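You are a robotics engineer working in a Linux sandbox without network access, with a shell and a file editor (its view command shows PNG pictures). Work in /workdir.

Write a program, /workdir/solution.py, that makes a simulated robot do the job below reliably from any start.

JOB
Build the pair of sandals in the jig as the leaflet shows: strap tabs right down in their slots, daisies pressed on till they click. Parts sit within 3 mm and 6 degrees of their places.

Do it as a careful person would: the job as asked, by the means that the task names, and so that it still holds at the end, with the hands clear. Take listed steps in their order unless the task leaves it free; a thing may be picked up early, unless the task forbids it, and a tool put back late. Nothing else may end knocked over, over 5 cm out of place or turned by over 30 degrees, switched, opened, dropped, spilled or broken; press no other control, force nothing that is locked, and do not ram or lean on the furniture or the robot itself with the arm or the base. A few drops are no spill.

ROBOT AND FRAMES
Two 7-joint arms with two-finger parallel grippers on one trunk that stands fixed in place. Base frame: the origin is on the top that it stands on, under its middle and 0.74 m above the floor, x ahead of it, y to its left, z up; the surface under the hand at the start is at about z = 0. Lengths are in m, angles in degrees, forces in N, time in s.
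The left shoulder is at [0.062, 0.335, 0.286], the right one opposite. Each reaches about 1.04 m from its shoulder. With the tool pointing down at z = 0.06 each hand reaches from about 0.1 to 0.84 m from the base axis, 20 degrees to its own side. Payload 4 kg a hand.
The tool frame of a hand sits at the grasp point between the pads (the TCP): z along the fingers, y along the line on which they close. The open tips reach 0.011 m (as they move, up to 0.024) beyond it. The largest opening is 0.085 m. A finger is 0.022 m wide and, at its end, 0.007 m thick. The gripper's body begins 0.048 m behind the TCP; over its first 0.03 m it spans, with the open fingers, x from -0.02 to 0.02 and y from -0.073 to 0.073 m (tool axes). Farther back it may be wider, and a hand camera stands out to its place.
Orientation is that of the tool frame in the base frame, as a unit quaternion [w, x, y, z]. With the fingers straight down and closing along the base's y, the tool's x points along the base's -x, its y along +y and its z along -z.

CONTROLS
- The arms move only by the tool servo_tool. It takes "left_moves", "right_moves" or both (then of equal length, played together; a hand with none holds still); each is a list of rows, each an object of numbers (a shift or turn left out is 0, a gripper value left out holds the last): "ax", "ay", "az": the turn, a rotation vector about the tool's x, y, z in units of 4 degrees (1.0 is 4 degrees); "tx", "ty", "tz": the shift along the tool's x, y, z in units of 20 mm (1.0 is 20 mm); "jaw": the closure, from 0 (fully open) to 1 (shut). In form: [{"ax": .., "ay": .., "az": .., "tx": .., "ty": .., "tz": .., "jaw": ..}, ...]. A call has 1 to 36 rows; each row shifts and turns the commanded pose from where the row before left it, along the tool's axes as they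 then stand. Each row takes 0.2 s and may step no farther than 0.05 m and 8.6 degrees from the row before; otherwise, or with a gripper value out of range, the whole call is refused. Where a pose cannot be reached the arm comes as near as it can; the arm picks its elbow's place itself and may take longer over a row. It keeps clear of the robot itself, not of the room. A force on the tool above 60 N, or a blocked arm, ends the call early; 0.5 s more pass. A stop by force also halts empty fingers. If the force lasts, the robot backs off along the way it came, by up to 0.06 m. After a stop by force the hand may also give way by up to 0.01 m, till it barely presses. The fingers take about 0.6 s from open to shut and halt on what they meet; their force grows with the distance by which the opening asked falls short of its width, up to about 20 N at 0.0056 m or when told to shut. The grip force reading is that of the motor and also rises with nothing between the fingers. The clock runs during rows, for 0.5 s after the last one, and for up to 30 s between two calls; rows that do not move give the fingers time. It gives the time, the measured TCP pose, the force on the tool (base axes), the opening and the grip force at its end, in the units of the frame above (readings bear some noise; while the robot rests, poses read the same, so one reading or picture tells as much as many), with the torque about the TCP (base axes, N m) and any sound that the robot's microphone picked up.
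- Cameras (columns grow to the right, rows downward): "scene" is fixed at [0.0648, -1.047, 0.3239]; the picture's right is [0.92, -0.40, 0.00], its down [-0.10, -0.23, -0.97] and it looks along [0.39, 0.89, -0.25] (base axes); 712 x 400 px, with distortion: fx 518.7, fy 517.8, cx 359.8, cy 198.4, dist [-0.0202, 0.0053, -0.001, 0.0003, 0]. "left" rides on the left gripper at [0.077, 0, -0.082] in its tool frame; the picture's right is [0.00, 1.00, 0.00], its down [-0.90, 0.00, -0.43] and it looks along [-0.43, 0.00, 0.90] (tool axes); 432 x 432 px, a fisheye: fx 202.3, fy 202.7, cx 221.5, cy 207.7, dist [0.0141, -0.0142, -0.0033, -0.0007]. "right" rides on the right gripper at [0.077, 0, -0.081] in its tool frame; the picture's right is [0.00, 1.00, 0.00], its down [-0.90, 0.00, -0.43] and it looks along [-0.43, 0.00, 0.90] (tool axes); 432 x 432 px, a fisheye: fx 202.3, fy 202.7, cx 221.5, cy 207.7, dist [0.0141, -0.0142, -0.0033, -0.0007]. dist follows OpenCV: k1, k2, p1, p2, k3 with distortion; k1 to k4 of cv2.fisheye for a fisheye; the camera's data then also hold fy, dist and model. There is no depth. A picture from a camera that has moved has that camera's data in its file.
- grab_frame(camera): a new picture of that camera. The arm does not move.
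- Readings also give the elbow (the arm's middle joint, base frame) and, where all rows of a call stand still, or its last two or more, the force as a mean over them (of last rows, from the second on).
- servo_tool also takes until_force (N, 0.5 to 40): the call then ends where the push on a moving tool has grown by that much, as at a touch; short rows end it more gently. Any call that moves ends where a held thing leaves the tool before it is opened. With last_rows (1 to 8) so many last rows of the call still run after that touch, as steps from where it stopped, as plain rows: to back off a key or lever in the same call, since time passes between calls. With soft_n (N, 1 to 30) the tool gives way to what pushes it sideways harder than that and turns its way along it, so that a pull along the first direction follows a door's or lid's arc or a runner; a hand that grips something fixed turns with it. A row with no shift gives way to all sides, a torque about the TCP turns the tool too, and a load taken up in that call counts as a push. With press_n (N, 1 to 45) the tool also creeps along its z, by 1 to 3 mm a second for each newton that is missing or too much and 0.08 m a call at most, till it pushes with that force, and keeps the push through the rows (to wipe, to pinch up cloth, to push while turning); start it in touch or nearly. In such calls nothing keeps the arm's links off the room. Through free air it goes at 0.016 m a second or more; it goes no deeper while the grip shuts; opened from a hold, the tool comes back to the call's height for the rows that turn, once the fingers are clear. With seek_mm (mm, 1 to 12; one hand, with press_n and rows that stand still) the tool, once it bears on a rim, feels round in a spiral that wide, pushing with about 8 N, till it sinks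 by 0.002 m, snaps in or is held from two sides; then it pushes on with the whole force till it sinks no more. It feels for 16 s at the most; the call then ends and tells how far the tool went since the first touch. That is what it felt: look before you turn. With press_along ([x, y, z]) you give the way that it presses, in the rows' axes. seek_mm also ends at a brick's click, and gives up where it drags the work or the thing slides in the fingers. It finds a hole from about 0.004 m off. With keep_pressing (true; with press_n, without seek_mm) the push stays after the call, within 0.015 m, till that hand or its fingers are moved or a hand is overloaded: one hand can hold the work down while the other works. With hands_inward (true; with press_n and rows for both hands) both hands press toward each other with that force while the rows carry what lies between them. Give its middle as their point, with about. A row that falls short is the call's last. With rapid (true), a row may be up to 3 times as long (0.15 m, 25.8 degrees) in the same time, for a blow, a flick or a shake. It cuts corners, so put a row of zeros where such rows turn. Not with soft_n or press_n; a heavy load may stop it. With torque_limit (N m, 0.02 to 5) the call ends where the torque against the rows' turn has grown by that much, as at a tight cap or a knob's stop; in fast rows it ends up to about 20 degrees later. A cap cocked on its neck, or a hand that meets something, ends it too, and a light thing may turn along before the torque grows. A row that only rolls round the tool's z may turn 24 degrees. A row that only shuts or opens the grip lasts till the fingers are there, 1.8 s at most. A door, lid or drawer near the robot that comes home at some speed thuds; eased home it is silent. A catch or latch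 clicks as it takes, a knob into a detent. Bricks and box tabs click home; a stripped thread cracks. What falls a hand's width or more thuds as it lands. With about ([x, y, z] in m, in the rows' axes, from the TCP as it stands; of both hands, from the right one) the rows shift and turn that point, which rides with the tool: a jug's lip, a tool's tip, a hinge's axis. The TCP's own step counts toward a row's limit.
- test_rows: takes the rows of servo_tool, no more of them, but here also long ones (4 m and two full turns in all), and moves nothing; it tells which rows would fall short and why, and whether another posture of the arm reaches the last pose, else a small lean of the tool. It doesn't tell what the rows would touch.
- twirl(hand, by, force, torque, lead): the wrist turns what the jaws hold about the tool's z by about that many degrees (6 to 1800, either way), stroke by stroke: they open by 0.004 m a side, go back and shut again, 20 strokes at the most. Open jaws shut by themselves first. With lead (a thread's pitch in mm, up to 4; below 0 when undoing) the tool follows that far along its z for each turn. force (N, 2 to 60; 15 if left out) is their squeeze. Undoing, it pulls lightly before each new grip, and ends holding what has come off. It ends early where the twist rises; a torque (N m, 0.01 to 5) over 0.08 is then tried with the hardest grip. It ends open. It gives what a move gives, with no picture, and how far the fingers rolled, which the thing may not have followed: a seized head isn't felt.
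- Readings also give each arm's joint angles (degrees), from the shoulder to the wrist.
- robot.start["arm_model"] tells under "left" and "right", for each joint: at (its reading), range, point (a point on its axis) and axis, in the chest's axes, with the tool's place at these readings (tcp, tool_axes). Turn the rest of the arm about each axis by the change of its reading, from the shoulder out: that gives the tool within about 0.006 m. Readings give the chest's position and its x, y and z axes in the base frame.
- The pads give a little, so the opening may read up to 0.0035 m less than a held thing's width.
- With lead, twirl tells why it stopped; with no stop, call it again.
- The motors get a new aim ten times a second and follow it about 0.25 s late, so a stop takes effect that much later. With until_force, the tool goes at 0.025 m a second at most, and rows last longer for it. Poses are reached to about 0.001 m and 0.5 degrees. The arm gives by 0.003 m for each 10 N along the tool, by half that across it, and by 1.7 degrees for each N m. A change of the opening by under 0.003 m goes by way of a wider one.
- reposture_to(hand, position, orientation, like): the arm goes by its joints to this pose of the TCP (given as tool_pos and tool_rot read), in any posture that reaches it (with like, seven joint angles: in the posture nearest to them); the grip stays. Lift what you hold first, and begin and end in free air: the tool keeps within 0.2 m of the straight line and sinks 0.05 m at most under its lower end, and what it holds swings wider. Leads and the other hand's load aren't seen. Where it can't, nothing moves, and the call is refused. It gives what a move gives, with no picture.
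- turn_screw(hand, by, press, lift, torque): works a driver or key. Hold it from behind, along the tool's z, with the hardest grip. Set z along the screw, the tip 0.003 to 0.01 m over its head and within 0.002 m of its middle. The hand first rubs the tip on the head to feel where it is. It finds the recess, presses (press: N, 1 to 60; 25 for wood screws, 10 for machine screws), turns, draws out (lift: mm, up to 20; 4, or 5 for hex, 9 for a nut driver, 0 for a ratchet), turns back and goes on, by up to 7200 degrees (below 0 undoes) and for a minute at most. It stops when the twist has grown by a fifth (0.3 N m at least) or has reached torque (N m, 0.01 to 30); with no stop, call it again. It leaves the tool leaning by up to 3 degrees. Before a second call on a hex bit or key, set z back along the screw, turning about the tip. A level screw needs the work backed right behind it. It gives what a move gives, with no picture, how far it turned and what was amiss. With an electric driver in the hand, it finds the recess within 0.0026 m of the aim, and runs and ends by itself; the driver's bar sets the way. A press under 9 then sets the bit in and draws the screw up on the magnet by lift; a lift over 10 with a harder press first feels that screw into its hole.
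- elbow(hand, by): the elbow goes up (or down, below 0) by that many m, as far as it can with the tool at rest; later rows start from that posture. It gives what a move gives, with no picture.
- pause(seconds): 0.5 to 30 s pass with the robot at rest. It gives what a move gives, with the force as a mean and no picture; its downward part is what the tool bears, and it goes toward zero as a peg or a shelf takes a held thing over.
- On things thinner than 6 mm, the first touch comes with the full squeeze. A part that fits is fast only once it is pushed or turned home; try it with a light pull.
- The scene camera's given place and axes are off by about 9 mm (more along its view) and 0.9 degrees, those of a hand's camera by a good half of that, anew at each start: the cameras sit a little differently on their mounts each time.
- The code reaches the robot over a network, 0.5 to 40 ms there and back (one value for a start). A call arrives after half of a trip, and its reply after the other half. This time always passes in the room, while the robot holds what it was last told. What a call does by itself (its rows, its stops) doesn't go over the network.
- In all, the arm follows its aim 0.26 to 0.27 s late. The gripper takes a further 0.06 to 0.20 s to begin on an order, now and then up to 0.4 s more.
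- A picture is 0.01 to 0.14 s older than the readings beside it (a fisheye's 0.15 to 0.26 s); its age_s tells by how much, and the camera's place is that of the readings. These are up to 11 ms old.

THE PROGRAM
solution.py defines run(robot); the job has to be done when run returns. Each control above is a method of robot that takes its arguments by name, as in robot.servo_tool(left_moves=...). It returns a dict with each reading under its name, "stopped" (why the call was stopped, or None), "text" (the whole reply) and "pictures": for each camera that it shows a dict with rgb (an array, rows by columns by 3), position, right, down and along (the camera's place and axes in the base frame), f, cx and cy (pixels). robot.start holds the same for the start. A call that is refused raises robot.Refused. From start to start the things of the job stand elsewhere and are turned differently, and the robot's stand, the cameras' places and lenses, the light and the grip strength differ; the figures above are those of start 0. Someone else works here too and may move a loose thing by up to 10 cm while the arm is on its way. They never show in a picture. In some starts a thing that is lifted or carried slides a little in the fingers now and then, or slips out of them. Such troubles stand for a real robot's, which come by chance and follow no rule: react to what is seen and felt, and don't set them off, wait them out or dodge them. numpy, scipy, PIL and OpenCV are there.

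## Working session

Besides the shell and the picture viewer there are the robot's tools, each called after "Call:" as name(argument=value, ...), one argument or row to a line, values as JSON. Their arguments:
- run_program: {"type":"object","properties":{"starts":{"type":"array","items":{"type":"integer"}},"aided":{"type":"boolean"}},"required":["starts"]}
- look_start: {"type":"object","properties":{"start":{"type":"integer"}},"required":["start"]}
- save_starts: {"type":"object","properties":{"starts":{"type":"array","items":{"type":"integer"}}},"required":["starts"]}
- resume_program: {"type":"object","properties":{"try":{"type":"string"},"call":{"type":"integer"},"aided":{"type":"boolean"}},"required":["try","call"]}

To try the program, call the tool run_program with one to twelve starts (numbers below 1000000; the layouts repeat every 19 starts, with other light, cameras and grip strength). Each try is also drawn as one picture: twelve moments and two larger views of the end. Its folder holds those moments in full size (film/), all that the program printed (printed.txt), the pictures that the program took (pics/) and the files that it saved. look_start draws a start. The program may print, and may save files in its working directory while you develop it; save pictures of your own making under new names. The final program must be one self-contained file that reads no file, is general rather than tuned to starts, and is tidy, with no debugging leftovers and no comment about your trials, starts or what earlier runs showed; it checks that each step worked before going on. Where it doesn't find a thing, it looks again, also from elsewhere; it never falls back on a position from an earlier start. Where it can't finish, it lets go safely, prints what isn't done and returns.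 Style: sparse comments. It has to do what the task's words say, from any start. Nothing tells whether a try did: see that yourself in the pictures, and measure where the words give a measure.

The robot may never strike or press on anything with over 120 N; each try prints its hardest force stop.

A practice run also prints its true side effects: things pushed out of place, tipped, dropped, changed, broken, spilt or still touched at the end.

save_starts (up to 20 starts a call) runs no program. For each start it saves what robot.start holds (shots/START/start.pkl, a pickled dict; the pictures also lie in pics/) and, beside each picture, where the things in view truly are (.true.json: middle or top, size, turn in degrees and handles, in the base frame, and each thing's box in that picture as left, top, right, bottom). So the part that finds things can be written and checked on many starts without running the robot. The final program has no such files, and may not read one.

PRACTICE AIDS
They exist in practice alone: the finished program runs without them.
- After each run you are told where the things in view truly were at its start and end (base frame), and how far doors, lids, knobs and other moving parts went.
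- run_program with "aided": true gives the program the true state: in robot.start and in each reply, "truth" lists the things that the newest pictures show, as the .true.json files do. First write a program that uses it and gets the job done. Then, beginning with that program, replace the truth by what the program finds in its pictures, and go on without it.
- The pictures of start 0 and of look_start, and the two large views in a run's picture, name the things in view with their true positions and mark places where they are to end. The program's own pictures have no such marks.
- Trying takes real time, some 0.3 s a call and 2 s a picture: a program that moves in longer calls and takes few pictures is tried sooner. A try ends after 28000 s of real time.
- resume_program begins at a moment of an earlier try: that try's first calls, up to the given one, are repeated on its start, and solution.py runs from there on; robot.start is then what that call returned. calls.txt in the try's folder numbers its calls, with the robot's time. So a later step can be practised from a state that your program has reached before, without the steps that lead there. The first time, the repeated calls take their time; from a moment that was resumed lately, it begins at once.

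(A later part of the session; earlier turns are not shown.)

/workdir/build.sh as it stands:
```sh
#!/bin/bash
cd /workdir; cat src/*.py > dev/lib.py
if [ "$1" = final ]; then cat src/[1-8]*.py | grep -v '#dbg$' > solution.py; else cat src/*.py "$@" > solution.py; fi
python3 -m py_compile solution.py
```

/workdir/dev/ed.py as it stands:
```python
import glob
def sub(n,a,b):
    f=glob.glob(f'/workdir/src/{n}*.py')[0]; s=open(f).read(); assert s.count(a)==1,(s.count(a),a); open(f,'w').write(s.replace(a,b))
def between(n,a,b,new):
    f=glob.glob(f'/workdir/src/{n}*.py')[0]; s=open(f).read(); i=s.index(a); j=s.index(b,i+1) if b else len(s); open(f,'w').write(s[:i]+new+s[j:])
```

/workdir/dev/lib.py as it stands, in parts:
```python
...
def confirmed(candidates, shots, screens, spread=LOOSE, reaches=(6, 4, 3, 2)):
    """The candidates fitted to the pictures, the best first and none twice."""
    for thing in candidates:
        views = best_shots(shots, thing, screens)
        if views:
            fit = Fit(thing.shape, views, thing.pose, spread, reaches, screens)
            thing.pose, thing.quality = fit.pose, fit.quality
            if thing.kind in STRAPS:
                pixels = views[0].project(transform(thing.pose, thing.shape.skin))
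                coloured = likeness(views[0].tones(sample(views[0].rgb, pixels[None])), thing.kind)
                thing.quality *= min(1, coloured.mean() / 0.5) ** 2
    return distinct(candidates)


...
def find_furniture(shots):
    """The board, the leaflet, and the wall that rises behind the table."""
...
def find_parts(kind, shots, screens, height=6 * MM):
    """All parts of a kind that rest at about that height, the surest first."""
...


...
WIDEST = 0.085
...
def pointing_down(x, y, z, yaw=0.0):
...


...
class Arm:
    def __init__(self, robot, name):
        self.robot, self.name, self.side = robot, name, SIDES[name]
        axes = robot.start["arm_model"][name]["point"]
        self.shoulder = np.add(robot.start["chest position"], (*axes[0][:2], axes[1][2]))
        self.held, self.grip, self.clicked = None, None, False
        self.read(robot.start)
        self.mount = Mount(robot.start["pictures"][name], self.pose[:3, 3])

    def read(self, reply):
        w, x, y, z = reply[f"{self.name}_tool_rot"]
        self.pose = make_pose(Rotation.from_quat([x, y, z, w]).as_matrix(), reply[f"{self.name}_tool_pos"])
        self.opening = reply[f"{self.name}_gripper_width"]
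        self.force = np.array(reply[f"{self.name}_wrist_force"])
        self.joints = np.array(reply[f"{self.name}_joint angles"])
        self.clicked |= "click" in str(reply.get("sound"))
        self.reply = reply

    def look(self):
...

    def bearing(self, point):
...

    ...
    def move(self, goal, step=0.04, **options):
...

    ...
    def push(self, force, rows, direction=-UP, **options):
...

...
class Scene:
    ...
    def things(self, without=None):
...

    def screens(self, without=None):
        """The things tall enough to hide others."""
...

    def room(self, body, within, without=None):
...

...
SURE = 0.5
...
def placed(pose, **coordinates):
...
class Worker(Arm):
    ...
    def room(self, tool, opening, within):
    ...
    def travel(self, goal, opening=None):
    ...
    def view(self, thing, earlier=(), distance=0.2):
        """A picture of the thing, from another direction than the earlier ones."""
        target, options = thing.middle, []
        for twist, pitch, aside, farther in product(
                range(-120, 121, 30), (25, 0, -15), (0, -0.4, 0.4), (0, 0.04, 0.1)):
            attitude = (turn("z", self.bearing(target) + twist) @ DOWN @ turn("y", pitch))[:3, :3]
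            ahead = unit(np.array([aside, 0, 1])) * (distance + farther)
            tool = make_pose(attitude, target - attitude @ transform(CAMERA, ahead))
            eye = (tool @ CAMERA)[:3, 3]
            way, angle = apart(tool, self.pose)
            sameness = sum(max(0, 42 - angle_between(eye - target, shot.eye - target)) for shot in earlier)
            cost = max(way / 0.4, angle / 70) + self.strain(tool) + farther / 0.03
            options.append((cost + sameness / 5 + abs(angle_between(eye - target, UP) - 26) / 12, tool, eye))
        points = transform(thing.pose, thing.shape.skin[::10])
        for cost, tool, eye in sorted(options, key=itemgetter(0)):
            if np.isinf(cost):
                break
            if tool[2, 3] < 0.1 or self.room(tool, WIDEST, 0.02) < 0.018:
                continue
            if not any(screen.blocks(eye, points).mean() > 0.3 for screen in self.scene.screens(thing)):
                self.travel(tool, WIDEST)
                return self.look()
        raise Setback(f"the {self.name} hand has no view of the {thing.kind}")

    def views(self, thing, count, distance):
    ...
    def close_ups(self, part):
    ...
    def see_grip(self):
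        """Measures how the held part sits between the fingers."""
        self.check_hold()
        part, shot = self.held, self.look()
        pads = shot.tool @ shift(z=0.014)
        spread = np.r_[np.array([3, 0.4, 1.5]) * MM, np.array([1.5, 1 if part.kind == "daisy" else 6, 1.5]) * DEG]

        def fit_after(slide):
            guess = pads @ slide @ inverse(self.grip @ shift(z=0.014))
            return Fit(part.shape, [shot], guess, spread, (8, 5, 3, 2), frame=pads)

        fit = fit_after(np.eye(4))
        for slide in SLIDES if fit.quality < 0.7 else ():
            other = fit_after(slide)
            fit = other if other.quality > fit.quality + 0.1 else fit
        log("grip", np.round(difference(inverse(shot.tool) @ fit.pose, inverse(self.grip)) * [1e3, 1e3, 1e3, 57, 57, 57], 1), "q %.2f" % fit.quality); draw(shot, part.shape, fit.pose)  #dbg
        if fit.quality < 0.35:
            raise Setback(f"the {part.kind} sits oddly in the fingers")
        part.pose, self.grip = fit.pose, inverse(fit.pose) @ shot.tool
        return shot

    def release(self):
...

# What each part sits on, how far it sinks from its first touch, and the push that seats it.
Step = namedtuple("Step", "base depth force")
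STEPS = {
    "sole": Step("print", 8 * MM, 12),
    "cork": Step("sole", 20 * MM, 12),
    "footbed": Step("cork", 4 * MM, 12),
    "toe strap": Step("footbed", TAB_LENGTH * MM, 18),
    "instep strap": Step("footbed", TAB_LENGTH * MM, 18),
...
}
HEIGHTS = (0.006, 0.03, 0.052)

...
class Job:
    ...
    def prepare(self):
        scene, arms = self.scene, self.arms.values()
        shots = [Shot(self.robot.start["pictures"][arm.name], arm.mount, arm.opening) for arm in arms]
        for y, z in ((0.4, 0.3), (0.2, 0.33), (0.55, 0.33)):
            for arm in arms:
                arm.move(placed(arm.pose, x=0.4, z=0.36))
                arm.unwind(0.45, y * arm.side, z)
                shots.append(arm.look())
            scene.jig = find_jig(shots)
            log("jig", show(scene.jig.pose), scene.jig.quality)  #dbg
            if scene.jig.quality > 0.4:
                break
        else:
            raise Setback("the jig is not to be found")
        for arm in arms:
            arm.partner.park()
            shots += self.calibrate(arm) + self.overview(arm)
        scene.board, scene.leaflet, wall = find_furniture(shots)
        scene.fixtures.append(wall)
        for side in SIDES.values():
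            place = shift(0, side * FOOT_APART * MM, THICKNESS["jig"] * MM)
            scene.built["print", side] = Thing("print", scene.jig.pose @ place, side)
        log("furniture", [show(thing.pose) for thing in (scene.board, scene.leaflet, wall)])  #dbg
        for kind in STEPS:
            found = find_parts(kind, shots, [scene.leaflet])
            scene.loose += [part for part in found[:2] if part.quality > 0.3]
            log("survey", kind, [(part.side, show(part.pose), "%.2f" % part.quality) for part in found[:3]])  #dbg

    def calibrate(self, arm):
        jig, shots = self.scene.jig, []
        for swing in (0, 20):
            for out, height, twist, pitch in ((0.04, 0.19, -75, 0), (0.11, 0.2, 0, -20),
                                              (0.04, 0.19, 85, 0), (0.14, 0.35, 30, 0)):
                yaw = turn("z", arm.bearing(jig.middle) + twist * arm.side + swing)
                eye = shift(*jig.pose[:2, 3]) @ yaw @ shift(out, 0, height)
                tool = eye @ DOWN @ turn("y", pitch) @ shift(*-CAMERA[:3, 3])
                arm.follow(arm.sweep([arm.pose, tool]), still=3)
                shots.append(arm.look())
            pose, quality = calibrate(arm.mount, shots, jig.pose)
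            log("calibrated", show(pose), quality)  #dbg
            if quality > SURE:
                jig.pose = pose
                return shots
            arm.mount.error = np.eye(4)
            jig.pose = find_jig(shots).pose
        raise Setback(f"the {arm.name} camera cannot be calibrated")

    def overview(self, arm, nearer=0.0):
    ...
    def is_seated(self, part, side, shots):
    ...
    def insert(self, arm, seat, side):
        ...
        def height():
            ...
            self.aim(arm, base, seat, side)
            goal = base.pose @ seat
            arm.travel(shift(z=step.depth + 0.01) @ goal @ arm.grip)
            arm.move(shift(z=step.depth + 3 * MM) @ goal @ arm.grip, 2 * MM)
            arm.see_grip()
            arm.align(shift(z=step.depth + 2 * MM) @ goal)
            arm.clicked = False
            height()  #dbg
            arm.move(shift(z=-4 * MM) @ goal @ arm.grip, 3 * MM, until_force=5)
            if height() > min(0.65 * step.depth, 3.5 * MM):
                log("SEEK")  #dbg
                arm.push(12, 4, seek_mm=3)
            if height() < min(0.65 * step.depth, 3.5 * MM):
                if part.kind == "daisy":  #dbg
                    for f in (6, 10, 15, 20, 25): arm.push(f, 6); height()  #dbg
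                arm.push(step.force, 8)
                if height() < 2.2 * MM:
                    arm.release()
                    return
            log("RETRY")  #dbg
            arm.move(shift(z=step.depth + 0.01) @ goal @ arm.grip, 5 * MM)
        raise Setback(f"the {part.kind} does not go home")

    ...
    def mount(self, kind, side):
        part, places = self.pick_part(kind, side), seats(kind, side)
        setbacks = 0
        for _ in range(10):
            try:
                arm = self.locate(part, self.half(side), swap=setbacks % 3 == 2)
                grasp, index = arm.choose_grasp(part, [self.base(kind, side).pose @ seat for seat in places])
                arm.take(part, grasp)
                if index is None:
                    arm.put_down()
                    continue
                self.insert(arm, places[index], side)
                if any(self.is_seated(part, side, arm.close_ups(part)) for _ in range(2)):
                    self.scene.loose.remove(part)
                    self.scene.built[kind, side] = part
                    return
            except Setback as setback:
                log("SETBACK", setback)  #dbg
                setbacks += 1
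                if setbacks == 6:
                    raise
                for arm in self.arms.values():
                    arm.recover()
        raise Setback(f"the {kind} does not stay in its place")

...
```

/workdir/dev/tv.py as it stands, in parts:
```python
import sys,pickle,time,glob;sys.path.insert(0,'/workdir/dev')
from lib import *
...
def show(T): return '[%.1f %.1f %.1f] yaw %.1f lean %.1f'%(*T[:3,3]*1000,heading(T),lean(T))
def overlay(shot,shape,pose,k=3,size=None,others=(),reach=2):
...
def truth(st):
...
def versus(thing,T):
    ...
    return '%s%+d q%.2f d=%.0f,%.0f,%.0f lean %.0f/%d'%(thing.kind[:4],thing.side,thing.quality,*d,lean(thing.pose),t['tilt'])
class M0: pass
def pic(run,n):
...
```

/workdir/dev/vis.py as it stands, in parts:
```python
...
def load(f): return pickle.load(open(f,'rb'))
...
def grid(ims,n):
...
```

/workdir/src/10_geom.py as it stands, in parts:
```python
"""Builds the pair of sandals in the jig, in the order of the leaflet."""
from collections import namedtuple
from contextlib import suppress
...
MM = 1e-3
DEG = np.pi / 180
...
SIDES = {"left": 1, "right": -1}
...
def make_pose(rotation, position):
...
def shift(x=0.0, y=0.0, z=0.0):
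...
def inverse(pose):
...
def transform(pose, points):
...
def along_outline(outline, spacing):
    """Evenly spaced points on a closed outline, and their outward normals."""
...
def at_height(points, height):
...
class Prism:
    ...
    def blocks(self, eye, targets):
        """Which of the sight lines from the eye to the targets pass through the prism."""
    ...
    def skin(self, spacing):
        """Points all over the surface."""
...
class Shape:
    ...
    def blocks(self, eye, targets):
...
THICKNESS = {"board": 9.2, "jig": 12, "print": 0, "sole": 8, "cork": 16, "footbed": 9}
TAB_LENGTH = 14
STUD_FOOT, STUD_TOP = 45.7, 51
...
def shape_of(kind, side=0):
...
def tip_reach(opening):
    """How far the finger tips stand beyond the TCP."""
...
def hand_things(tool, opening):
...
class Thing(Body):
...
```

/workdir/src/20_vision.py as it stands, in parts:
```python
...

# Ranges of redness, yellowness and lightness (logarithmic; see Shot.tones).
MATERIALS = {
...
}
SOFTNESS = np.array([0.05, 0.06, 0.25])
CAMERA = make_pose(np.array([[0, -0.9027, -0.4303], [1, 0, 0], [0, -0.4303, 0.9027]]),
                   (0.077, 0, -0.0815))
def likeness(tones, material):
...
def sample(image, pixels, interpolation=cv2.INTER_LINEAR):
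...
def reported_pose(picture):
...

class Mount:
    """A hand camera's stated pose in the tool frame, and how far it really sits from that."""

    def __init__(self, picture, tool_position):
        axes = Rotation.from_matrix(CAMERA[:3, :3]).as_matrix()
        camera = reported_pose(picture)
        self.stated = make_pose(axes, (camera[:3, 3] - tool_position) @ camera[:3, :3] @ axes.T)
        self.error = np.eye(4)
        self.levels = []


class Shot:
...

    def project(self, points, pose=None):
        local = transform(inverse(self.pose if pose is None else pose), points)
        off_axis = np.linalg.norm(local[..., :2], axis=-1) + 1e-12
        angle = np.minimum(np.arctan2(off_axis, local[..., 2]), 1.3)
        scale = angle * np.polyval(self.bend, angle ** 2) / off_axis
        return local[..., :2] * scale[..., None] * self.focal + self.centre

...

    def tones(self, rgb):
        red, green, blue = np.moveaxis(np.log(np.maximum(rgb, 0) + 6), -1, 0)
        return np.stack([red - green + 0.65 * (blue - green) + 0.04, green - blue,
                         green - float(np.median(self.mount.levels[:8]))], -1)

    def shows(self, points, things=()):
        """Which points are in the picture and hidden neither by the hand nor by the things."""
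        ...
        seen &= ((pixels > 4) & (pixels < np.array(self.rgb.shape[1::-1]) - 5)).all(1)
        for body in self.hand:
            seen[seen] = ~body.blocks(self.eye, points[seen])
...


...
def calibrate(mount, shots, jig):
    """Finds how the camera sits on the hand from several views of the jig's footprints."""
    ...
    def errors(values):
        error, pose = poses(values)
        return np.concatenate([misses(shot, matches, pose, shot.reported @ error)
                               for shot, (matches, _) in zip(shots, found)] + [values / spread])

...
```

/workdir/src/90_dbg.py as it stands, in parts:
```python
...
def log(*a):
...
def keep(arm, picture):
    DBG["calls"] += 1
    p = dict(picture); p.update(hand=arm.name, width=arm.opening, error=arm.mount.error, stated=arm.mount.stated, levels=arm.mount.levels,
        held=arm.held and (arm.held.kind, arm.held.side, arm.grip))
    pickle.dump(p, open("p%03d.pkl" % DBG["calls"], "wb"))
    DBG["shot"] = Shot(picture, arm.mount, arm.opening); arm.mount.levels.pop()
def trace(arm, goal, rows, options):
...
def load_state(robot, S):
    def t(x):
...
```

```bash
cd /workdir && cat > /tmp/e.py <<'E'
import sys; sys.path.insert(0,'/workdir/dev')
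from ed import *
between('20','# Ranges of redness','SOFTNESS =','''# Ranges of redness, yellowness and lightness, logarithmic and relative to the grey board.
MATERIALS = {
    "print": ((-0.3, 0.08), (-0.8, -0.14), (-1.3, 0.4)),
    "board": ((-0.1, 0.1), (-0.12, 0.12), (-0.5, 0.2)),
    "plate": ((-0.1, 0.13), (-0.14, 0.12), (0.08, 2)),
    "wood": ((-0.12, 0.15), (0.2, 0.9), (-1, 0.5)),
    "sole": ((-0.06, 0.2), (-0.12, 0.2), (-4, -0.4)),
    "cork": ((-0.04, 0.22), (0.26, 1.0), (-0.9, 0.4)),
    "footbed": ((-0.1, 0.12), (-0.06, 0.24), (0.03, 2)),
    "strap": ((0.25, 4), (-0.5, 0.6), (-4, 2)),
    "toe strap": ((0.72, 4), (-0.5, 0.6), (-4, 2)),
    "instep strap": ((0.28, 0.78), (-0.5, 0.3), (-4, 2)),
    "petal": ((-0.1, 0.14), (-0.12, 0.2), (0, 2)),
    "yolk": ((-1.5, -0.07), (0.33, 4), (-1.8, 2)),
}
''')
between('20','class Mount','    def project','''def grey_of(pixels):
    """The logarithmic colour of the board, from pixels that also show warmer things."""
    logs = np.log(np.vstack([part.reshape(-1, 3) for part in pixels]) + 6)
    logs = logs[logs[:, 1] > np.median(logs[:, 1]) - 0.5]
    order = np.argsort(logs[:, 0] - logs[:, 2])
    return np.median(logs[order[len(order) // 5:len(order) // 2]], 0)


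class Mount:
    """A hand camera's stated pose in the tool frame, and what is found out about it and its arm."""

    def __init__(self, picture, tool_position):
        axes = Rotation.from_matrix(CAMERA[:3, :3]).as_matrix()
        camera = reported_pose(picture)
        self.stated = make_pose(axes, (camera[:3, 3] - tool_position) @ camera[:3, :3] @ axes.T)
        self.error = np.eye(4)
        self.arm_error = np.eye(4)
        self.grey = None


class Shot:
    """A picture from a hand's fisheye camera."""

    def __init__(self, picture, mount, opening):
        self.rgb = np.asarray(picture["rgb"], np.float32)
        self.focal = np.array([picture["f"], picture["fy"]])
        self.centre = np.array([picture["cx"], picture["cy"]])
        self.bend = np.r_[picture["dist"][::-1], 1]
        self.mount, self.opening, self.reported = mount, opening, reported_pose(picture)

    @property
    def tool(self):
        return self.mount.arm_error @ self.reported @ inverse(self.mount.stated)

    @property
    def pose(self):
        return self.mount.arm_error @ self.reported @ self.mount.error

    @property
    def eye(self):
        return self.pose[:3, 3]

    def middle_colours(self):
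        x, y = self.centre.astype(int)
        return self.rgb[y - 140:y + 20, x - 150:x + 150]

    def colours(self, points):
        return sample(self.rgb, self.project(points)[None])[0][self.shows(points)]

''')
between('20','    def tones','    def shows','''    def tones(self, rgb):
        red, green, blue = np.moveaxis(np.log(np.maximum(rgb, 0) + 6) - self.mount.grey, -1, 0)
        glare = np.clip(rgb[..., 1] - 235, 0, 20) / 200
        return np.stack([red - green + 0.65 * (blue - green), green - blue, green + glare], -1)

''')
sub('20','for body in self.hand:','for body in hand_things(self.tool, self.opening)[:2]:')
sub('20','shot.reported @ error)','mount.arm_error @ shot.reported @ error)')
sub('30','''                pixels = views[0].project(transform(thing.pose, thing.shape.skin))
                coloured = likeness(views[0].tones(sample(views[0].rgb, pixels[None])), thing.kind)
                thing.quality *= min(1, coloured.mean() / 0.5) ** 2
''','''                tones = views[0].tones(views[0].colours(transform(thing.pose, thing.shape.skin)))
                thing.quality *= min(1, 2 * likeness(tones, thing.kind).sum() / (len(tones) + 1)) ** 2
''')
sub('40','''        self.pose = make_pose(Rotation.from_quat([x, y, z, w]).as_matrix(), reply[f"{self.name}_tool_pos"])
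''','''        axes = Rotation.from_quat([x, y, z, w]).as_matrix()
        self.pose = self.mount.arm_error @ make_pose(axes, reply[f"{self.name}_tool_pos"])
''')
sub('40','''        self.read(robot.start)
        self.mount = Mount(robot.start["pictures"][name], self.pose[:3, 3])
''','''        self.mount = Mount(robot.start["pictures"][name], robot.start[f"{name}_tool_pos"])
        self.read(robot.start)
''')
sub('90','error=arm.mount.error, stated=arm.mount.stated, levels=arm.mount.levels,','mount=vars(arm.mount),')
sub('90','; arm.mount.levels.pop()','')
sub('70','''                shots.append(arm.look())
            scene.jig''','''                shots.append(arm.look())
                arm.mount.grey = grey_of(shot.middle_colours() for shot in shots if shot.mount is arm.mount)
            scene.jig''')
sub('70','''            pose, quality = calibrate(arm.mount, shots, jig.pose)
''','''            ring = along_outline(1.2 * jig.shape.prisms[0].outline, 5 * MM)[0]
            arm.mount.grey = grey_of(shot.colours(transform(jig.pose, at_height(ring, 0))) for shot in shots)
            pose, quality = calibrate(arm.mount, shots, jig.pose)
''')
s=open('/workdir/dev/tv.py').read()
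i=s.index('class M0')
s=s[:i]+'''def state(run,n=9999):
    fs=[f for f in glob.glob(f'/workdir/runs/{run}*/s[0-9]*.pkl')]; fs.sort(key=lambda f:int(f.split('/')[-1][1:-4]))
    return load(([f for f in fs if int(f.split('/')[-1][1:-4])<=n] or fs[:1])[-1])
_M={}
def mount(run,h):
    if (run,h) not in _M:
        S=state(run,0); m=_M[run,h]=Mount.__new__(Mount); m.arm_error=np.eye(4); m.grey=None; vars(m).update(S['arms'][SIDES[h]]['mount'])
        if m.grey is None:
            ring=transform(S['jig'][1],at_height(along_outline(1.2*shape_of('jig').prisms[0].outline,.005)[0],0))
            m.grey=grey_of([s.colours(ring) for s in [s for s in (pic(run,n) for n in pics(run) if 9<n<45) if s.name==h][:4]])
    return _M[run,h]
def pic(run,n):
    p=load(glob.glob(f'/workdir/runs/{run}*/p{n:03d}.pkl')[0]); s=Shot(p,mount(run,p['hand']),p['width']); s.held=p['held']; s.name=p['hand']; return s
def pics(run): return sorted(int(f.split('/')[-1][1:-4]) for f in glob.glob(f'/workdir/runs/{run}*/p[0-9]*.pkl'))
def job(run,n):
    j=load_state(None,state(run,n))
    for a in j.arms.values(): a.mount=mount(run,a.name)
    return j
lib.log=lambda *a:print(*a); lib.draw=lambda *a:None
'''
open('/workdir/dev/tv.py','w').write(s)
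E
python3 /tmp/e.py && ./build.sh && cat > /tmp/a.py <<'E'
import sys; sys.path.insert(0,'/workdir/dev')
from tv import *
for r in ('013_start40','013_start26'):
    S=[pic(r,n) for n in pics(r) if n<=46]; T=truth(int(r[-2:]))
    F=find_furniture(S); print([show(t.pose) for t in F])
    for k in STEPS: print('  ',[versus(t,T) for t in find_parts(k,S,[F[1]])[:3]])
r='013_start26'; ims=[]
for n in (438,456,481,501,545,563,612,613):
    s=pic(r,n); j=job(r,n); a=j.arms[SIDES[s.name]]; a.held=Thing(s.held[0],np.eye(4),s.held[1]); a.grip=s.held[2]; a.pose=s.tool; a.opening=s.opening; a.look=lambda:s
    try: a.see_grip()
    except Setback: pass
    ims.append(overlay(s,a.held.shape,a.held.pose,4,(300,300)))
    print(s.tones(s.colours(transform(a.held.pose,[(0,0,.0095),(.008,0,.008),(-.008,0,.008)]))).ravel())
cv2.imwrite('v/a.png',grid(ims,4))
E
python3 /tmp/a.py
```

```text
['[324.4 -110.3 -0.0] yaw 0.1 lean 0.0', '[595.0 -107.5 0.0] yaw 0.0 lean 0.0', '[699.4 -109.8 0.0] yaw 0.1 lean 0.0']
   ['sole-1 q0.93 d=1,-1,0 lean 0/0', 'sole+1 q0.92 d=0,0,0 lean 0/0', 'sole+1 q0.34 d=-22,-479,0 lean 2/0']
   ['cork+1 q0.81 d=-1,1,-1 lean 0/0', 'cork-1 q0.81 d=1,-0,-0 lean 9/9', 'cork-1 q0.24 d=-75,648,-1 lean 1/9']
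   ['foot-1 q0.81 d=-0,-0,-1 lean 1/0', 'foot+1 q0.81 d=0,-1,-0 lean 0/0']
   ['toe +0 q0.69 d=-1,-0,2 lean 5/9', 'toe +0 q0.64 d=-0,1,0 lean 7/0', 'toe +0 q0.36 d=-1,-2,28 lean 101/9']
   ['inst+0 q0.78 d=-0,0,-2 lean 0/0', 'inst+0 q0.62 d=0,0,0 lean 3/0', 'inst+0 q0.18 d=52,153,-11 lean 87/0']
   ['dais+0 q0.80 d=1,1,-0 lean 2/0', 'dais+0 q0.75 d=1,2,-1 lean 5/0', 'dais+0 q0.20 d=-278,-108,3 lean 174/0']
['[373.7 -108.6 -0.0] yaw 0.1 lean 0.0', '[642.5 -110.0 0.0] yaw 0.0 lean 0.0', '[748.7 -108.1 0.0] yaw 0.1 lean 0.0']
   ['sole+1 q0.97 d=-0,1,1 lean 1/0', 'sole-1 q0.95 d=1,-0,1 lean 0/0']
   ['cork+1 q0.85 d=-1,1,0 lean 0/0', 'cork-1 q0.77 d=0,1,1 lean 1/0', 'cork-1 q0.25 d=64,617,-1 lean 1/0']
   ['foot+1 q0.91 d=-0,0,1 lean 10/9', 'foot-1 q0.88 d=0,-1,0 lean 0/0', 'foot-1 q0.24 d=116,753,-0 lean 6/0']
   ['toe +0 q0.63 d=-1,1,2 lean 6/0', 'toe +0 q0.56 d=2,10,-3 lean 71/0']
   ['inst+0 q0.75 d=1,1,-1 lean 4/0', 'inst+0 q0.72 d=-0,0,-1 lean 1/0', 'inst+0 q0.21 d=-77,142,-5 lean 85/0']
   ['dais+0 q0.85 d=-0,1,-1 lean 4/0', 'dais+0 q0.84 d=1,2,-1 lean 4/0', 'dais+0 q0.18 d=-199,-12,3 lean 176/0']
grip [ 0.5  0.1 -0.5  0.  -0.3  0.1] q 0.51
[-0.35  0.99 -1.14 -0.01  0.12 -0.73  0.03  0.06 -0.37]
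grip [ 0.4 -0.  -0.8  0.1 -0.4  0.1] q 0.61
[-0.12  0.53 -0.58  0.03  0.07 -0.48  0.04  0.04 -0.39]
grip [-0.4  0.4 -0.8 -0.2 -0.3 -0. ] q 0.53
[-0.21  0.71 -0.85  0.01  0.08 -0.39  0.04  0.06 -0.79]
grip [ 1.   0.2 -0.9 -0.  -0.3  0.2] q 0.56
[-0.22  0.69 -0.24  0.04  0.05 -0.12  0.03  0.05 -0.33]
grip [-0.2  0.5 -0.4 -0.2 -0.3 -0.1] q 0.54
[-0.63  1.43 -1.21  0.    0.11 -0.93  0.03  0.07 -0.55]
grip [-0.7  0.5 -0.8 -0.3 -0.3 -0.1] q 0.54
[-0.59  1.34 -1.12 -0.    0.1  -0.82  0.01  0.1  -0.56]
grip [ 0.3  0.4 -0.8 -0.1 -0.4  0.1] q 0.58
[-0.24  0.72 -0.72  0.02  0.07 -0.27  0.03  0.08 -0.67]
grip [ 0.3  0.4 -0.9 -0.2 -0.4  0.2] q 0.56
[-0.24  0.71 -0.8   0.02  0.07 -0.35 -0.02  0.1  -0.75]
```

View /workdir/v/a.png

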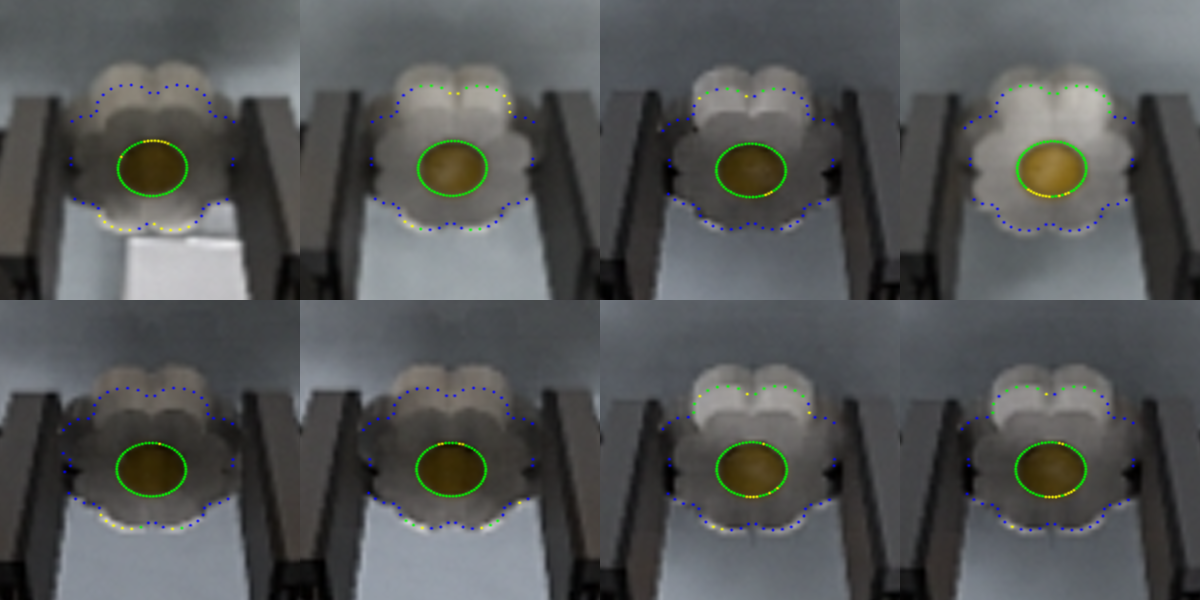

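```bash
cd /workdir && W=190 ./L 013_start26 565 720; grep -E "^ *512 " runs/013_start26/log.txt | cut -c150-
```

```text
 565 718 . right 8 {'until_force': 2.5} err 33.8 0.1 [ 434.1 -407.6 33.8] F [-0.3 0.3 0.6] w 28.5 stopped in row 4: touch
 575 731 locate daisy [433.0 -406.8 9.5] yaw 27.3 lean 0.0 d [-0.9 0.8 0.8 0.1 -0.1 0.8] q 0.89
 575 731 grasp cost 3.6 tilt 30->30 open 45 None
 578 733 hover daisy [432.9 -406.8 9.4] yaw 27.5 lean 0.0 d [-0.2 -0. -0. 0. 0. 0.3] q 0.86
 581 739 width 0.0282 0.027 off 0.2 0.3
 583 741 grip [ 0.7 0.1 0.1 -0.1 0. -0. ] q 0.61
 584 741 grip [ 0.1 0. -0.2 -0.1 -0. 0. ] q 0.64
 587 751 . left UNWIND err 0.3 0.2 [420. -19.9 220.2] F [-1. -1.3 0.1] w 28.2 
 591 755 grip [ 0.1 -0.1 -0.1 0.1 0. 0. ] q 0.73
 593 758 . left 7 {'until_force': 2.5} err 3.3 0.1 [323.3 137.8 36. ] F [-0.2 -0.3 -0.1] w 28.2 stopped in row 5: touch
 596 764 . left ELBOW err 0.0 0.0 [324.5 173.3 96.2] F [-0.6 -0.8 0.5] w 37.8 left hand out of reach, approached as far as the arm can: row 1
 604 776 locate daisy [324.0 131.0 9.3] yaw 18.9 lean 0.0 d [ 1. 0. -0.1 -0.1 0.1 -1. ] q 0.88
 604 776 grasp cost 0.0 tilt 0->0 open 45 4
 607 779 hover daisy [323.7 130.9 9.4] yaw 19.3 lean 0.1 d [-0.3 -0.2 0. -0.1 0.1 0.5] q 0.84
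 610 785 width 0.0283 0.027 off -0.9 0.2
 612 786 grip [ 0.1 0.3 -0.7 -0.2 -0.3 0.1] q 0.25
 612 786 SETBACK the daisy sits oddly in the fingers
 613 786 grip [-0.1 0.1 0. -0. -0. 0.1] q 0.10
 614 788 . right 8 {'until_force': 2.5} err 34.5 0.2 [323.7 129.1 34.5] F [ 0.1 0.4 -0.4] w 28.3 stopped in row 4: touch
 624 802 locate daisy [323.2 129.8 8.9] yaw 19.9 lean 0.0 d [-1.1 0.1 -0.8 -0.1 -0.1 0.3] q 0.89
 624 802 grasp cost 0.0 tilt 0->0 open 45 4
 627 804 hover daisy [323.2 129.7 8.9] yaw 19.3 lean 0.0 d [-0. -0.1 0. 0. 0. -0.6] q 0.91
 630 810 width 0.0284 0.027 off -0.3 -0.1
 632 812 grip [ 0.3 0.1 -1.2 -0.1 -0.4 0.1] q 0.59
 635 815 grip [ 0.4 -0.1 -0.8 0.1 -0.5 -0. ] q 0.65
 635 815 base toe strap [379.4 -163.8 41.6] yaw -180.0 lean 0.0 d [-0.7 -0.8 0. 0. -0. -0.1] q 0.87
 639 818 grip [ 0.2 -0. -0.3 0.2 -0.2 -0.1] q 0.64
 643 821 at [-0.1 0.2 7.6 0.1 -0.3 -0.1] [ 0.8 -0.7 -0.7]
 644 822 . left 6 {'until_force': 5} err 4.2 0.5 [ 378.3 -163. 110.3] F [-1.9 0.4 2.4] w 28.4 heard: snap stopped in row 5: touch
 644 822 at [-0.2 -0.5 0.1 -0.3 0.4 -0.2] [-1.9 0.4 2.4]
 644 822 at [-0.2 -0.5 0.1 -0.3 0.4 -0.2] [-1.9 0.4 2.4]
 645 824 at [ 0.1 -1. -0.1 -0.4 0.5 -0.2] [-2.3 1. 5.2]
 646 826 at [ 1.1 -1.5 -0.3 -0.5 0.3 -0.2] [-1. 2.2 11. ]
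 647 828 at [ 1.2 -1.9 -0.3 -0.7 0.3 -0.2] [-1.9 0.8 15. ]
 648 829 at [ 1.7 -2.5 -0.5 -0.7 0.1 -0.2] [-1.7 3.6 19.9]
 649 831 at [ 2.1 -3. -1.3 -0.9 -0.2 -0. ] [-1.1 4. 24.4]
 650 833 at [ 2.6 -3.6 -2.5 -0.8 -0.3 -0.2] [-3.4 5.5 29.9]
 651 835 . left 5 err 12.7 0.3 [ 380.7 -165.5 107.8] F [ 0.7 -1.6 10. ] w 27.8 heard: pop
 655 840 SETBACK the left hand has no view of the daisy
 677 867 sightings [('[387.2 -219.5 31.3] yaw -20.1 lean 171.9', '0.27')]
 683 882 locate daisy [388.7 -214.7 25.3] yaw -6.0 lean 168.2 d [ 1.4 4.8 -6. -3.4 -2.3 -7.5] q 0.10
 694 897 . left UNWIND err 0.3 0.3 [419.9 91.7 219.8] F [-0.8 0.6 0.3] w 85.2 
 701 905 . right UNWIND err 0.8 0.2 [ 419.8 -520.4 220.7] F [-0.1 -0.3 0. ] w 85.4 
 709 912 . right UNWIND err 0.8 0.4 [ 419.5 -310.5 220.3] F [-0.2 0. -0.7] w 85.4 
 711 913 sightings [('[284.9 -181.6 58.6] yaw -63.7 lean 176.7', '0.29')]
 717 933 locate daisy [281.5 -174.8 66.3] yaw -14.3 lean 169.2 d [ -3.4 6.8 7.7 -13.8 0.6 1.4] q 0.13
 717 933 SETBACK the daisy is not to be found
ft tool went since the first touch: [0.0005, -0.0008, -0.0038] heard: snap stopped in row 4: it sank and bears again, or is held from two sides
```

```bash
cd /workdir && cat > /tmp/e.py <<'E'
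import sys; sys.path.insert(0,'/workdir/dev')
from ed import *
sub('40','''        self.clicked |= "click" in str(reply.get("sound"))
''','''        for sound in re.findall("snap|click|pop", reply.get("heard") or ""):
            self.clicked = sound != "pop"
''')
sub('10','from collections','import re\nfrom collections')
sub('60','''        spread = np.r_[np.array([3, 0.4, 1.5]) * MM, np.array([1.5, 1 if part.kind == "daisy" else 6, 1.5]) * DEG]
''','''        depth, pitch = (0.05, 0.2) if part.kind == "daisy" else (1.5, 6)
        spread = np.array([3 * MM, 0.4 * MM, depth * MM, 1.5 * DEG, pitch * DEG, 1.5 * DEG])
''')
between('60','''        points = transform(thing.pose, thing.shape.skin[::10])
        for cost''','''                self.travel(tool, WIDEST)''','''        points = transform(shift(z=5 * MM) @ thing.pose, thing.shape.skin[::10])
        options = sorted((option for option in options if np.isfinite(option[0])), key=itemgetter(0))
        for hidden, (_, tool, eye) in product((0.3, 0.7), options):
            if tool[2, 3] < 0.1 or self.room(tool, WIDEST, 0.02) < 0.018:
                continue
            if all(screen.blocks(eye, points).mean() < hidden for screen in self.scene.screens(thing)):
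''')
sub('70','''            if quality > SURE:
                jig.pose = pose
                return shots
''','''            if quality > SURE:
                jig.pose = placed(pose, z=THICKNESS["board"] * MM)
                arm.mount.arm_error = jig.pose @ inverse(pose)
                arm.pose = arm.mount.arm_error @ arm.pose
                arm.travel(pointing_down(*jig.pose[:2, 3], 0.062, arm.bearing(jig.middle)), 0); arm.move(placed(arm.pose, z=0.036), 2 * MM, until_force=3); arm.push(3, 6); log("TOUCH", (arm.pose[2, 3] - tip_reach(0)) * 1e3 - 21.2, "offset", arm.mount.arm_error[2, 3] * 1e3, "cam", ((arm.mount.stated @ arm.mount.error)[:3, 3] - arm.mount.stated[:3, 3]) * 1e3); arm.move(placed(arm.pose, z=0.15))  #dbg
                return shots
''')
between('70','''            arm.move(shift(z=-4 * MM) @ goal @ arm.grip, 3 * MM, until_force=5)''','''            log("RETRY")''','''            arm.move(shift(z=-4 * MM) @ goal @ arm.grip, step.depth / 10 + MM, until_force=4)
            entered = min(0.65 * step.depth, 4 * MM)
            if height() > entered and not arm.clicked:
                log("SEEK")  #dbg
                arm.push(12, 4, seek_mm=3)
            for force in step.forces:
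                if height() < entered and not arm.clicked:
                    arm.push(force, 6)
            if arm.clicked if part.kind == "daisy" else height() < 2.2 * MM:
                arm.release()
                return part.kind != "daisy" or arm.clicked
''')
between('70','# What each part sits on','HEIGHTS','''# What each part sits on, how far it sinks from its first touch, and the pushes that seat it.
Step = namedtuple("Step", "base depth forces")
STEPS = {
    "sole": Step("print", 8 * MM, [12]),
    "cork": Step("sole", 20 * MM, [12]),
    "footbed": Step("cork", 4 * MM, [12]),
    "toe strap": Step("footbed", TAB_LENGTH * MM, [14]),
    "instep strap": Step("footbed", TAB_LENGTH * MM, [14]),
    "daisy": Step("toe strap", (STUD_TOP - STUD_FOOT) * MM, [9, 14, 20]),
}
''')
sub('70','''                self.insert(arm, places[index], side)
                if any(self.is_seated(part, side, arm.close_ups(part)) for _ in range(2)):
''','''                if self.insert(arm, places[index], side) and any(
                        self.is_seated(part, side, arm.close_ups(part)) for _ in range(2)):
''')
sub('70','HEIGHTS = (0.006, 0.03, 0.052)','HEIGHTS = (0.006, 0.03, 0.054, 0.08)')
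E
python3 /tmp/e.py && sed -i "s/touch.\*click/heard: snap stopped in row .: touch/; s/'click' in l/'snap' in l/; s/stopped|thud|crack|reach/stopped|heard: [^s]|reach/" S && ./build.sh
```

```text
(no output)
```

Call:
run_program(
  starts=[40,38,39,47,50],
)

```text
start 40: the program ran to its end; ended at 846 s after 618 calls; force stops 0; side effects: none; picture: runs/015_start40/film.png
truly, at the start (base frame, m): sandal jig middle [0.286, -0.11, 0.019], turned -90.0 degrees; left rubber sole middle [0.294, 0.179, 0.023], turned -90.0 degrees; left cork platform middle [0.294, 0.074, 0.017], turned -90.0 degrees; left footbed middle [0.27, 0.333, 0.014], turned 109.0 degrees; toe strap middle [0.511, 0.262, 0.026], turned 78.0 degrees; instep strap middle [0.459, 0.11, 0.042], turned -90.0 degrees; right rubber sole middle [0.294, -0.294, 0.023], turned -90.0 degrees; right cork platform middle [0.388, -0.57, 0.016], turned -73.0 degrees; right footbed middle [0.224, -0.398, 0.014], turned 89.0 degrees; toe strap middle [0.511, -0.369, 0.03], turned -136.0 degrees; instep strap middle [0.366, -0.432, 0.04], turned 162.0 degrees; daisy middle [0.461, -0.043, 0.014], turned 140.0 degrees; daisy middle [0.426, -0.324, 0.014], turned 89.0 degrees; sandal leaflet middle [0.594, -0.11, 0.133], turned -90.0 degrees; sandal board middle [0.324, -0.11, 0.013], turned -90.0 degrees
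truly, at the end (base frame, m): sandal jig middle [0.286, -0.11, 0.019], turned -90.0 degrees; left rubber sole middle [0.289, -0.056, 0.035], turned -90.0 degrees; left cork platform middle [0.289, -0.056, 0.037], turned -90.0 degrees; left footbed middle [0.289, -0.056, 0.05], turned -90.0 degrees; toe strap middle [0.329, -0.054, 0.066], turned 90.0 degrees; instep strap middle [0.277, -0.051, 0.071], turned -90.0 degrees; right rubber sole middle [0.29, -0.166, 0.035], turned -90.0 degrees; right cork platform middle [0.29, -0.166, 0.037], turned -91.0 degrees; right footbed middle [0.29, -0.166, 0.05], turned -91.0 degrees; toe strap middle [0.33, -0.167, 0.066], turned -90.0 degrees; instep strap middle [0.279, -0.17, 0.071], turned -91.0 degrees; daisy middle [0.329, -0.054, 0.092], turned 158.0 degrees; daisy middle [0.426, -0.324, 0.014], turned 89.0 degrees
Stopped: the fingers cannot get round the daisy. Not done: right daisy.

start 38: the program ran to its end; ended at 942 s after 724 calls; force stops 0; side effects: none; picture: runs/015_start38/film.png
truly, at the start (base frame, m): sandal jig middle [0.286, -0.11, 0.019], turned -90.0 degrees; left rubber sole middle [0.28, 0.228, 0.023], turned 98.0 degrees; left cork platform middle [0.294, 0.074, 0.017], turned -90.0 degrees; left footbed middle [0.28, 0.338, 0.014], turned -91.0 degrees; toe strap middle [0.521, 0.297, 0.026], turned 75.0 degrees; instep strap middle [0.541, 0.153, 0.031], turned 75.0 degrees; right rubber sole middle [0.294, -0.294, 0.023], turned -90.0 degrees; right cork platform middle [0.303, -0.553, 0.017], turned -99.0 degrees; right footbed middle [0.223, -0.402, 0.014], turned -89.0 degrees; toe strap middle [0.455, -0.378, 0.035], turned 142.0 degrees; instep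 strap middle [0.525, -0.489, 0.01], turned 110.0 degrees; daisy middle [0.456, 0.169, 0.014], turned 64.0 degrees; daisy middle [0.447, -0.056, 0.014], turned -49.0 degrees; sandal leaflet middle [0.594, -0.11, 0.133], turned -90.0 degrees; sandal board middle [0.324, -0.11, 0.013], turned -90.0 degrees
truly, at the end (base frame, m): sandal jig middle [0.283, -0.111, 0.019], turned -90.0 degrees; left rubber sole middle [0.286, -0.055, 0.035], turned -90.0 degrees; left cork platform middle [0.285, -0.055, 0.037], turned -90.0 degrees; left footbed middle [0.285, -0.055, 0.05], turned -90.0 degrees; toe strap middle [0.325, -0.054, 0.066], turned 90.0 degrees; instep strap middle [0.273, -0.05, 0.071], turned 90.0 degrees; right rubber sole middle [0.286, -0.166, 0.035], turned -90.0 degrees; right cork platform middle [0.286, -0.165, 0.037], turned -90.0 degrees; right footbed middle [0.287, -0.165, 0.05], turned -90.0 degrees; toe strap middle [0.327, -0.165, 0.066], turned 90.0 degrees; instep strap middle [0.275, -0.313, 0.019], turned 110.0 degrees; daisy middle [0.456, 0.169, 0.014], turned 64.0 degrees; daisy middle [0.447, -0.056, 0.014], turned -49.0 degrees; sandal leaflet middle [0.594, -0.11, 0.133], turned -90.0 degrees
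Stopped: the instep strap does not stay in its place. Not done: right instep strap, left daisy, right daisy.

start 39: the program ran to its end; ended at 601 s after 415 calls; force stops 0; side effects: none; picture: runs/015_start39/film.png
truly, at the start (base frame, m): sandal jig middle [0.336, -0.01, 0.019], turned -90.0 degrees; left rubber sole middle [0.344, 0.279, 0.023], turned -90.0 degrees; left cork platform middle [0.344, 0.174, 0.017], turned -90.0 degrees; left footbed middle [0.336, 0.436, 0.014], turned 71.0 degrees; toe strap middle [0.601, 0.358, 0.026], turned 94.0 degrees; instep strap middle [0.655, 0.222, 0.031], turned 168.0 degrees; right rubber sole middle [0.344, -0.194, 0.023], turned -90.0 degrees; right cork platform middle [0.311, -0.463, 0.017], turned -135.0 degrees; right footbed middle [0.344, -0.299, 0.014], turned -90.0 degrees; toe strap middle [0.509, -0.23, 0.037], turned -90.0 degrees; instep strap middle [0.594, -0.386, 0.031], turned -47.0 degrees; daisy middle [0.515, 0.027, 0.014], turned -111.0 degrees; daisy middle [0.619, -0.279, 0.005], turned -74.0 degrees; sandal leaflet middle [0.644, -0.01, 0.133], turned -90.0 degrees; sandal board middle [0.374, -0.01, 0.013], turned -90.0 degrees
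truly, at the end (base frame, m): sandal jig middle [0.336, -0.01, 0.019], turned -90.0 degrees; left rubber sole middle [0.339, 0.047, 0.035], turned -90.0 degrees; left cork platform middle [0.338, 0.047, 0.037], turned -90.0 degrees; left footbed middle [0.338, 0.047, 0.05], turned -90.0 degrees; toe strap middle [0.379, 0.048, 0.066], turned 90.0 degrees; instep strap middle [0.655, 0.222, 0.031], turned 168.0 degrees; right rubber sole middle [0.34, -0.065, 0.035], turned -90.0 degrees; right cork platform middle [0.34, -0.065, 0.037], turned -90.0 degrees; right footbed middle [0.34, -0.065, 0.05], turned -90.0 degrees; toe strap middle [0.381, -0.065, 0.066], turned -90.0 degrees; instep strap middle [0.594, -0.386, 0.031], turned -47.0 degrees; daisy middle [0.515, 0.027, 0.014], turned -111.0 degrees; daisy middle [0.619, -0.279, 0.005], turned -74.0 degrees; drum heel middle [0.441, -0.41, -0.175], turned -87.0 degrees; prism heel middle [0.541, -0.41, -0.165], turned -95.0 degrees
Stopped: the right hand cannot get at the instep strap. Not done: left instep strap, right instep strap, left daisy, right daisy.

start 47: the program ran to its end; ended at 936 s after 654 calls; force stops 0; side effects: none; picture: runs/015_start47/film.png
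truly, at the start (base frame, m): sandal jig middle [0.336, -0.11, 0.019], turned -90.0 degrees; left rubber sole middle [0.344, 0.179, 0.023], turned -90.0 degrees; left cork platform middle [0.344, 0.074, 0.017], turned -90.0 degrees; left footbed middle [0.426, 0.362, 0.012], turned -165.0 degrees; toe strap middle [0.519, 0.194, 0.03], turned -7.0 degrees; instep strap middle [0.519, 0.02, 0.019], turned 50.0 degrees; right rubber sole middle [0.344, -0.294, 0.023], turned -90.0 degrees; right cork platform middle [0.317, -0.598, 0.013], turned -103.0 degrees; right footbed middle [0.331, -0.473, 0.014], turned 91.0 degrees; toe strap middle [0.489, -0.255, 0.035], turned 88.0 degrees; instep strap middle [0.443, -0.416, 0.019], turned 105.0 degrees; daisy middle [0.498, -0.029, 0.014], turned -44.0 degrees; daisy middle [0.487, -0.563, 0.013], turned -46.0 degrees; sandal leaflet middle [0.644, -0.11, 0.133], turned -90.0 degrees; sandal board middle [0.374, -0.11, 0.013], turned -90.0 degrees
truly, at the end (base frame, m): sandal jig middle [0.335, -0.108, 0.019], turned -91.0 degrees; left rubber sole middle [0.339, -0.053, 0.035], turned -92.0 degrees; left cork platform middle [0.338, -0.052, 0.037], turned -92.0 degrees; left footbed middle [0.338, -0.052, 0.05], turned -92.0 degrees; toe strap middle [0.379, -0.053, 0.066], turned 88.0 degrees; instep strap middle [0.326, -0.047, 0.071], turned 89.0 degrees; right rubber sole middle [0.338, -0.163, 0.035], turned -91.0 degrees; right cork platform middle [0.339, -0.162, 0.037], turned -90.0 degrees; right footbed middle [0.339, -0.162, 0.05], turned -90.0 degrees; toe strap middle [0.379, -0.164, 0.066], turned 90.0 degrees; instep strap middle [0.327, -0.167, 0.071], turned 90.0 degrees; daisy middle [0.379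, -0.053, 0.092], turned -69.0 degrees; daisy middle [0.379, -0.164, 0.092], turned 66.0 degrees
Both sandals are built.

start 50: the program ran to its end; ended at 1040 s after 713 calls; force stops 0; side effects: none; picture: runs/015_start50/film.png
truly, at the start (base frame, m): sandal jig middle [0.241, -0.097, 0.019], turned 88.0 degrees; left rubber sole middle [0.294, 0.179, 0.023], turned -90.0 degrees; left cork platform middle [0.294, 0.074, 0.017], turned -90.0 degrees; left footbed middle [0.267, 0.377, 0.011], turned 147.0 degrees; toe strap middle [0.551, 0.246, 0.014], turned 140.0 degrees; instep strap middle [0.459, 0.11, 0.042], turned -90.0 degrees; right rubber sole middle [0.294, -0.294, 0.023], turned -90.0 degrees; right cork platform middle [0.405, -0.537, 0.017], turned 100.0 degrees; right footbed middle [0.294, -0.399, 0.014], turned -90.0 degrees; toe strap middle [0.459, -0.33, 0.037], turned -90.0 degrees; instep strap middle [0.549, -0.452, 0.031], turned 48.0 degrees; daisy middle [0.553, 0.141, 0.005], turned 27.0 degrees; daisy middle [0.423, 0.013, 0.014], turned 96.0 degrees; sandal leaflet middle [0.594, -0.11, 0.133], turned -90.0 degrees; sandal board middle [0.324, -0.11, 0.013], turned -90.0 degrees
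truly, at the end (base frame, m): sandal jig middle [0.241, -0.097, 0.019], turned 88.0 degrees; left rubber sole middle [0.235, -0.152, 0.035], turned 87.0 degrees; left cork platform middle [0.234, -0.152, 0.037], turned 87.0 degrees; left footbed middle [0.234, -0.152, 0.05], turned 87.0 degrees; toe strap middle [0.199, -0.038, 0.066], turned 88.0 degrees; instep strap middle [0.251, -0.036, 0.071], turned -92.0 degrees; right rubber sole middle [0.24, -0.041, 0.035], turned 88.0 degrees; right cork platform middle [0.239, -0.04, 0.037], turned 88.0 degrees; right footbed middle [0.239, -0.04, 0.05], turned 88.0 degrees; toe strap middle [0.194, -0.15, 0.066], turned 87.0 degrees; instep strap middle [0.247, -0.157, 0.071], turned 87.0 degrees; daisy middle [0.199, -0.038, 0.092], turned -69.0 degrees; daisy middle [0.194, -0.15, 0.092], turned 65.0 degrees
Both sandals are built.
```

```bash
cd /workdir; ./S 014 30; grep -h TOUCH runs/014*/log.txt | cut -c1-130
```

```text
grep: runs/014*/log.txt: No such file or directory
```

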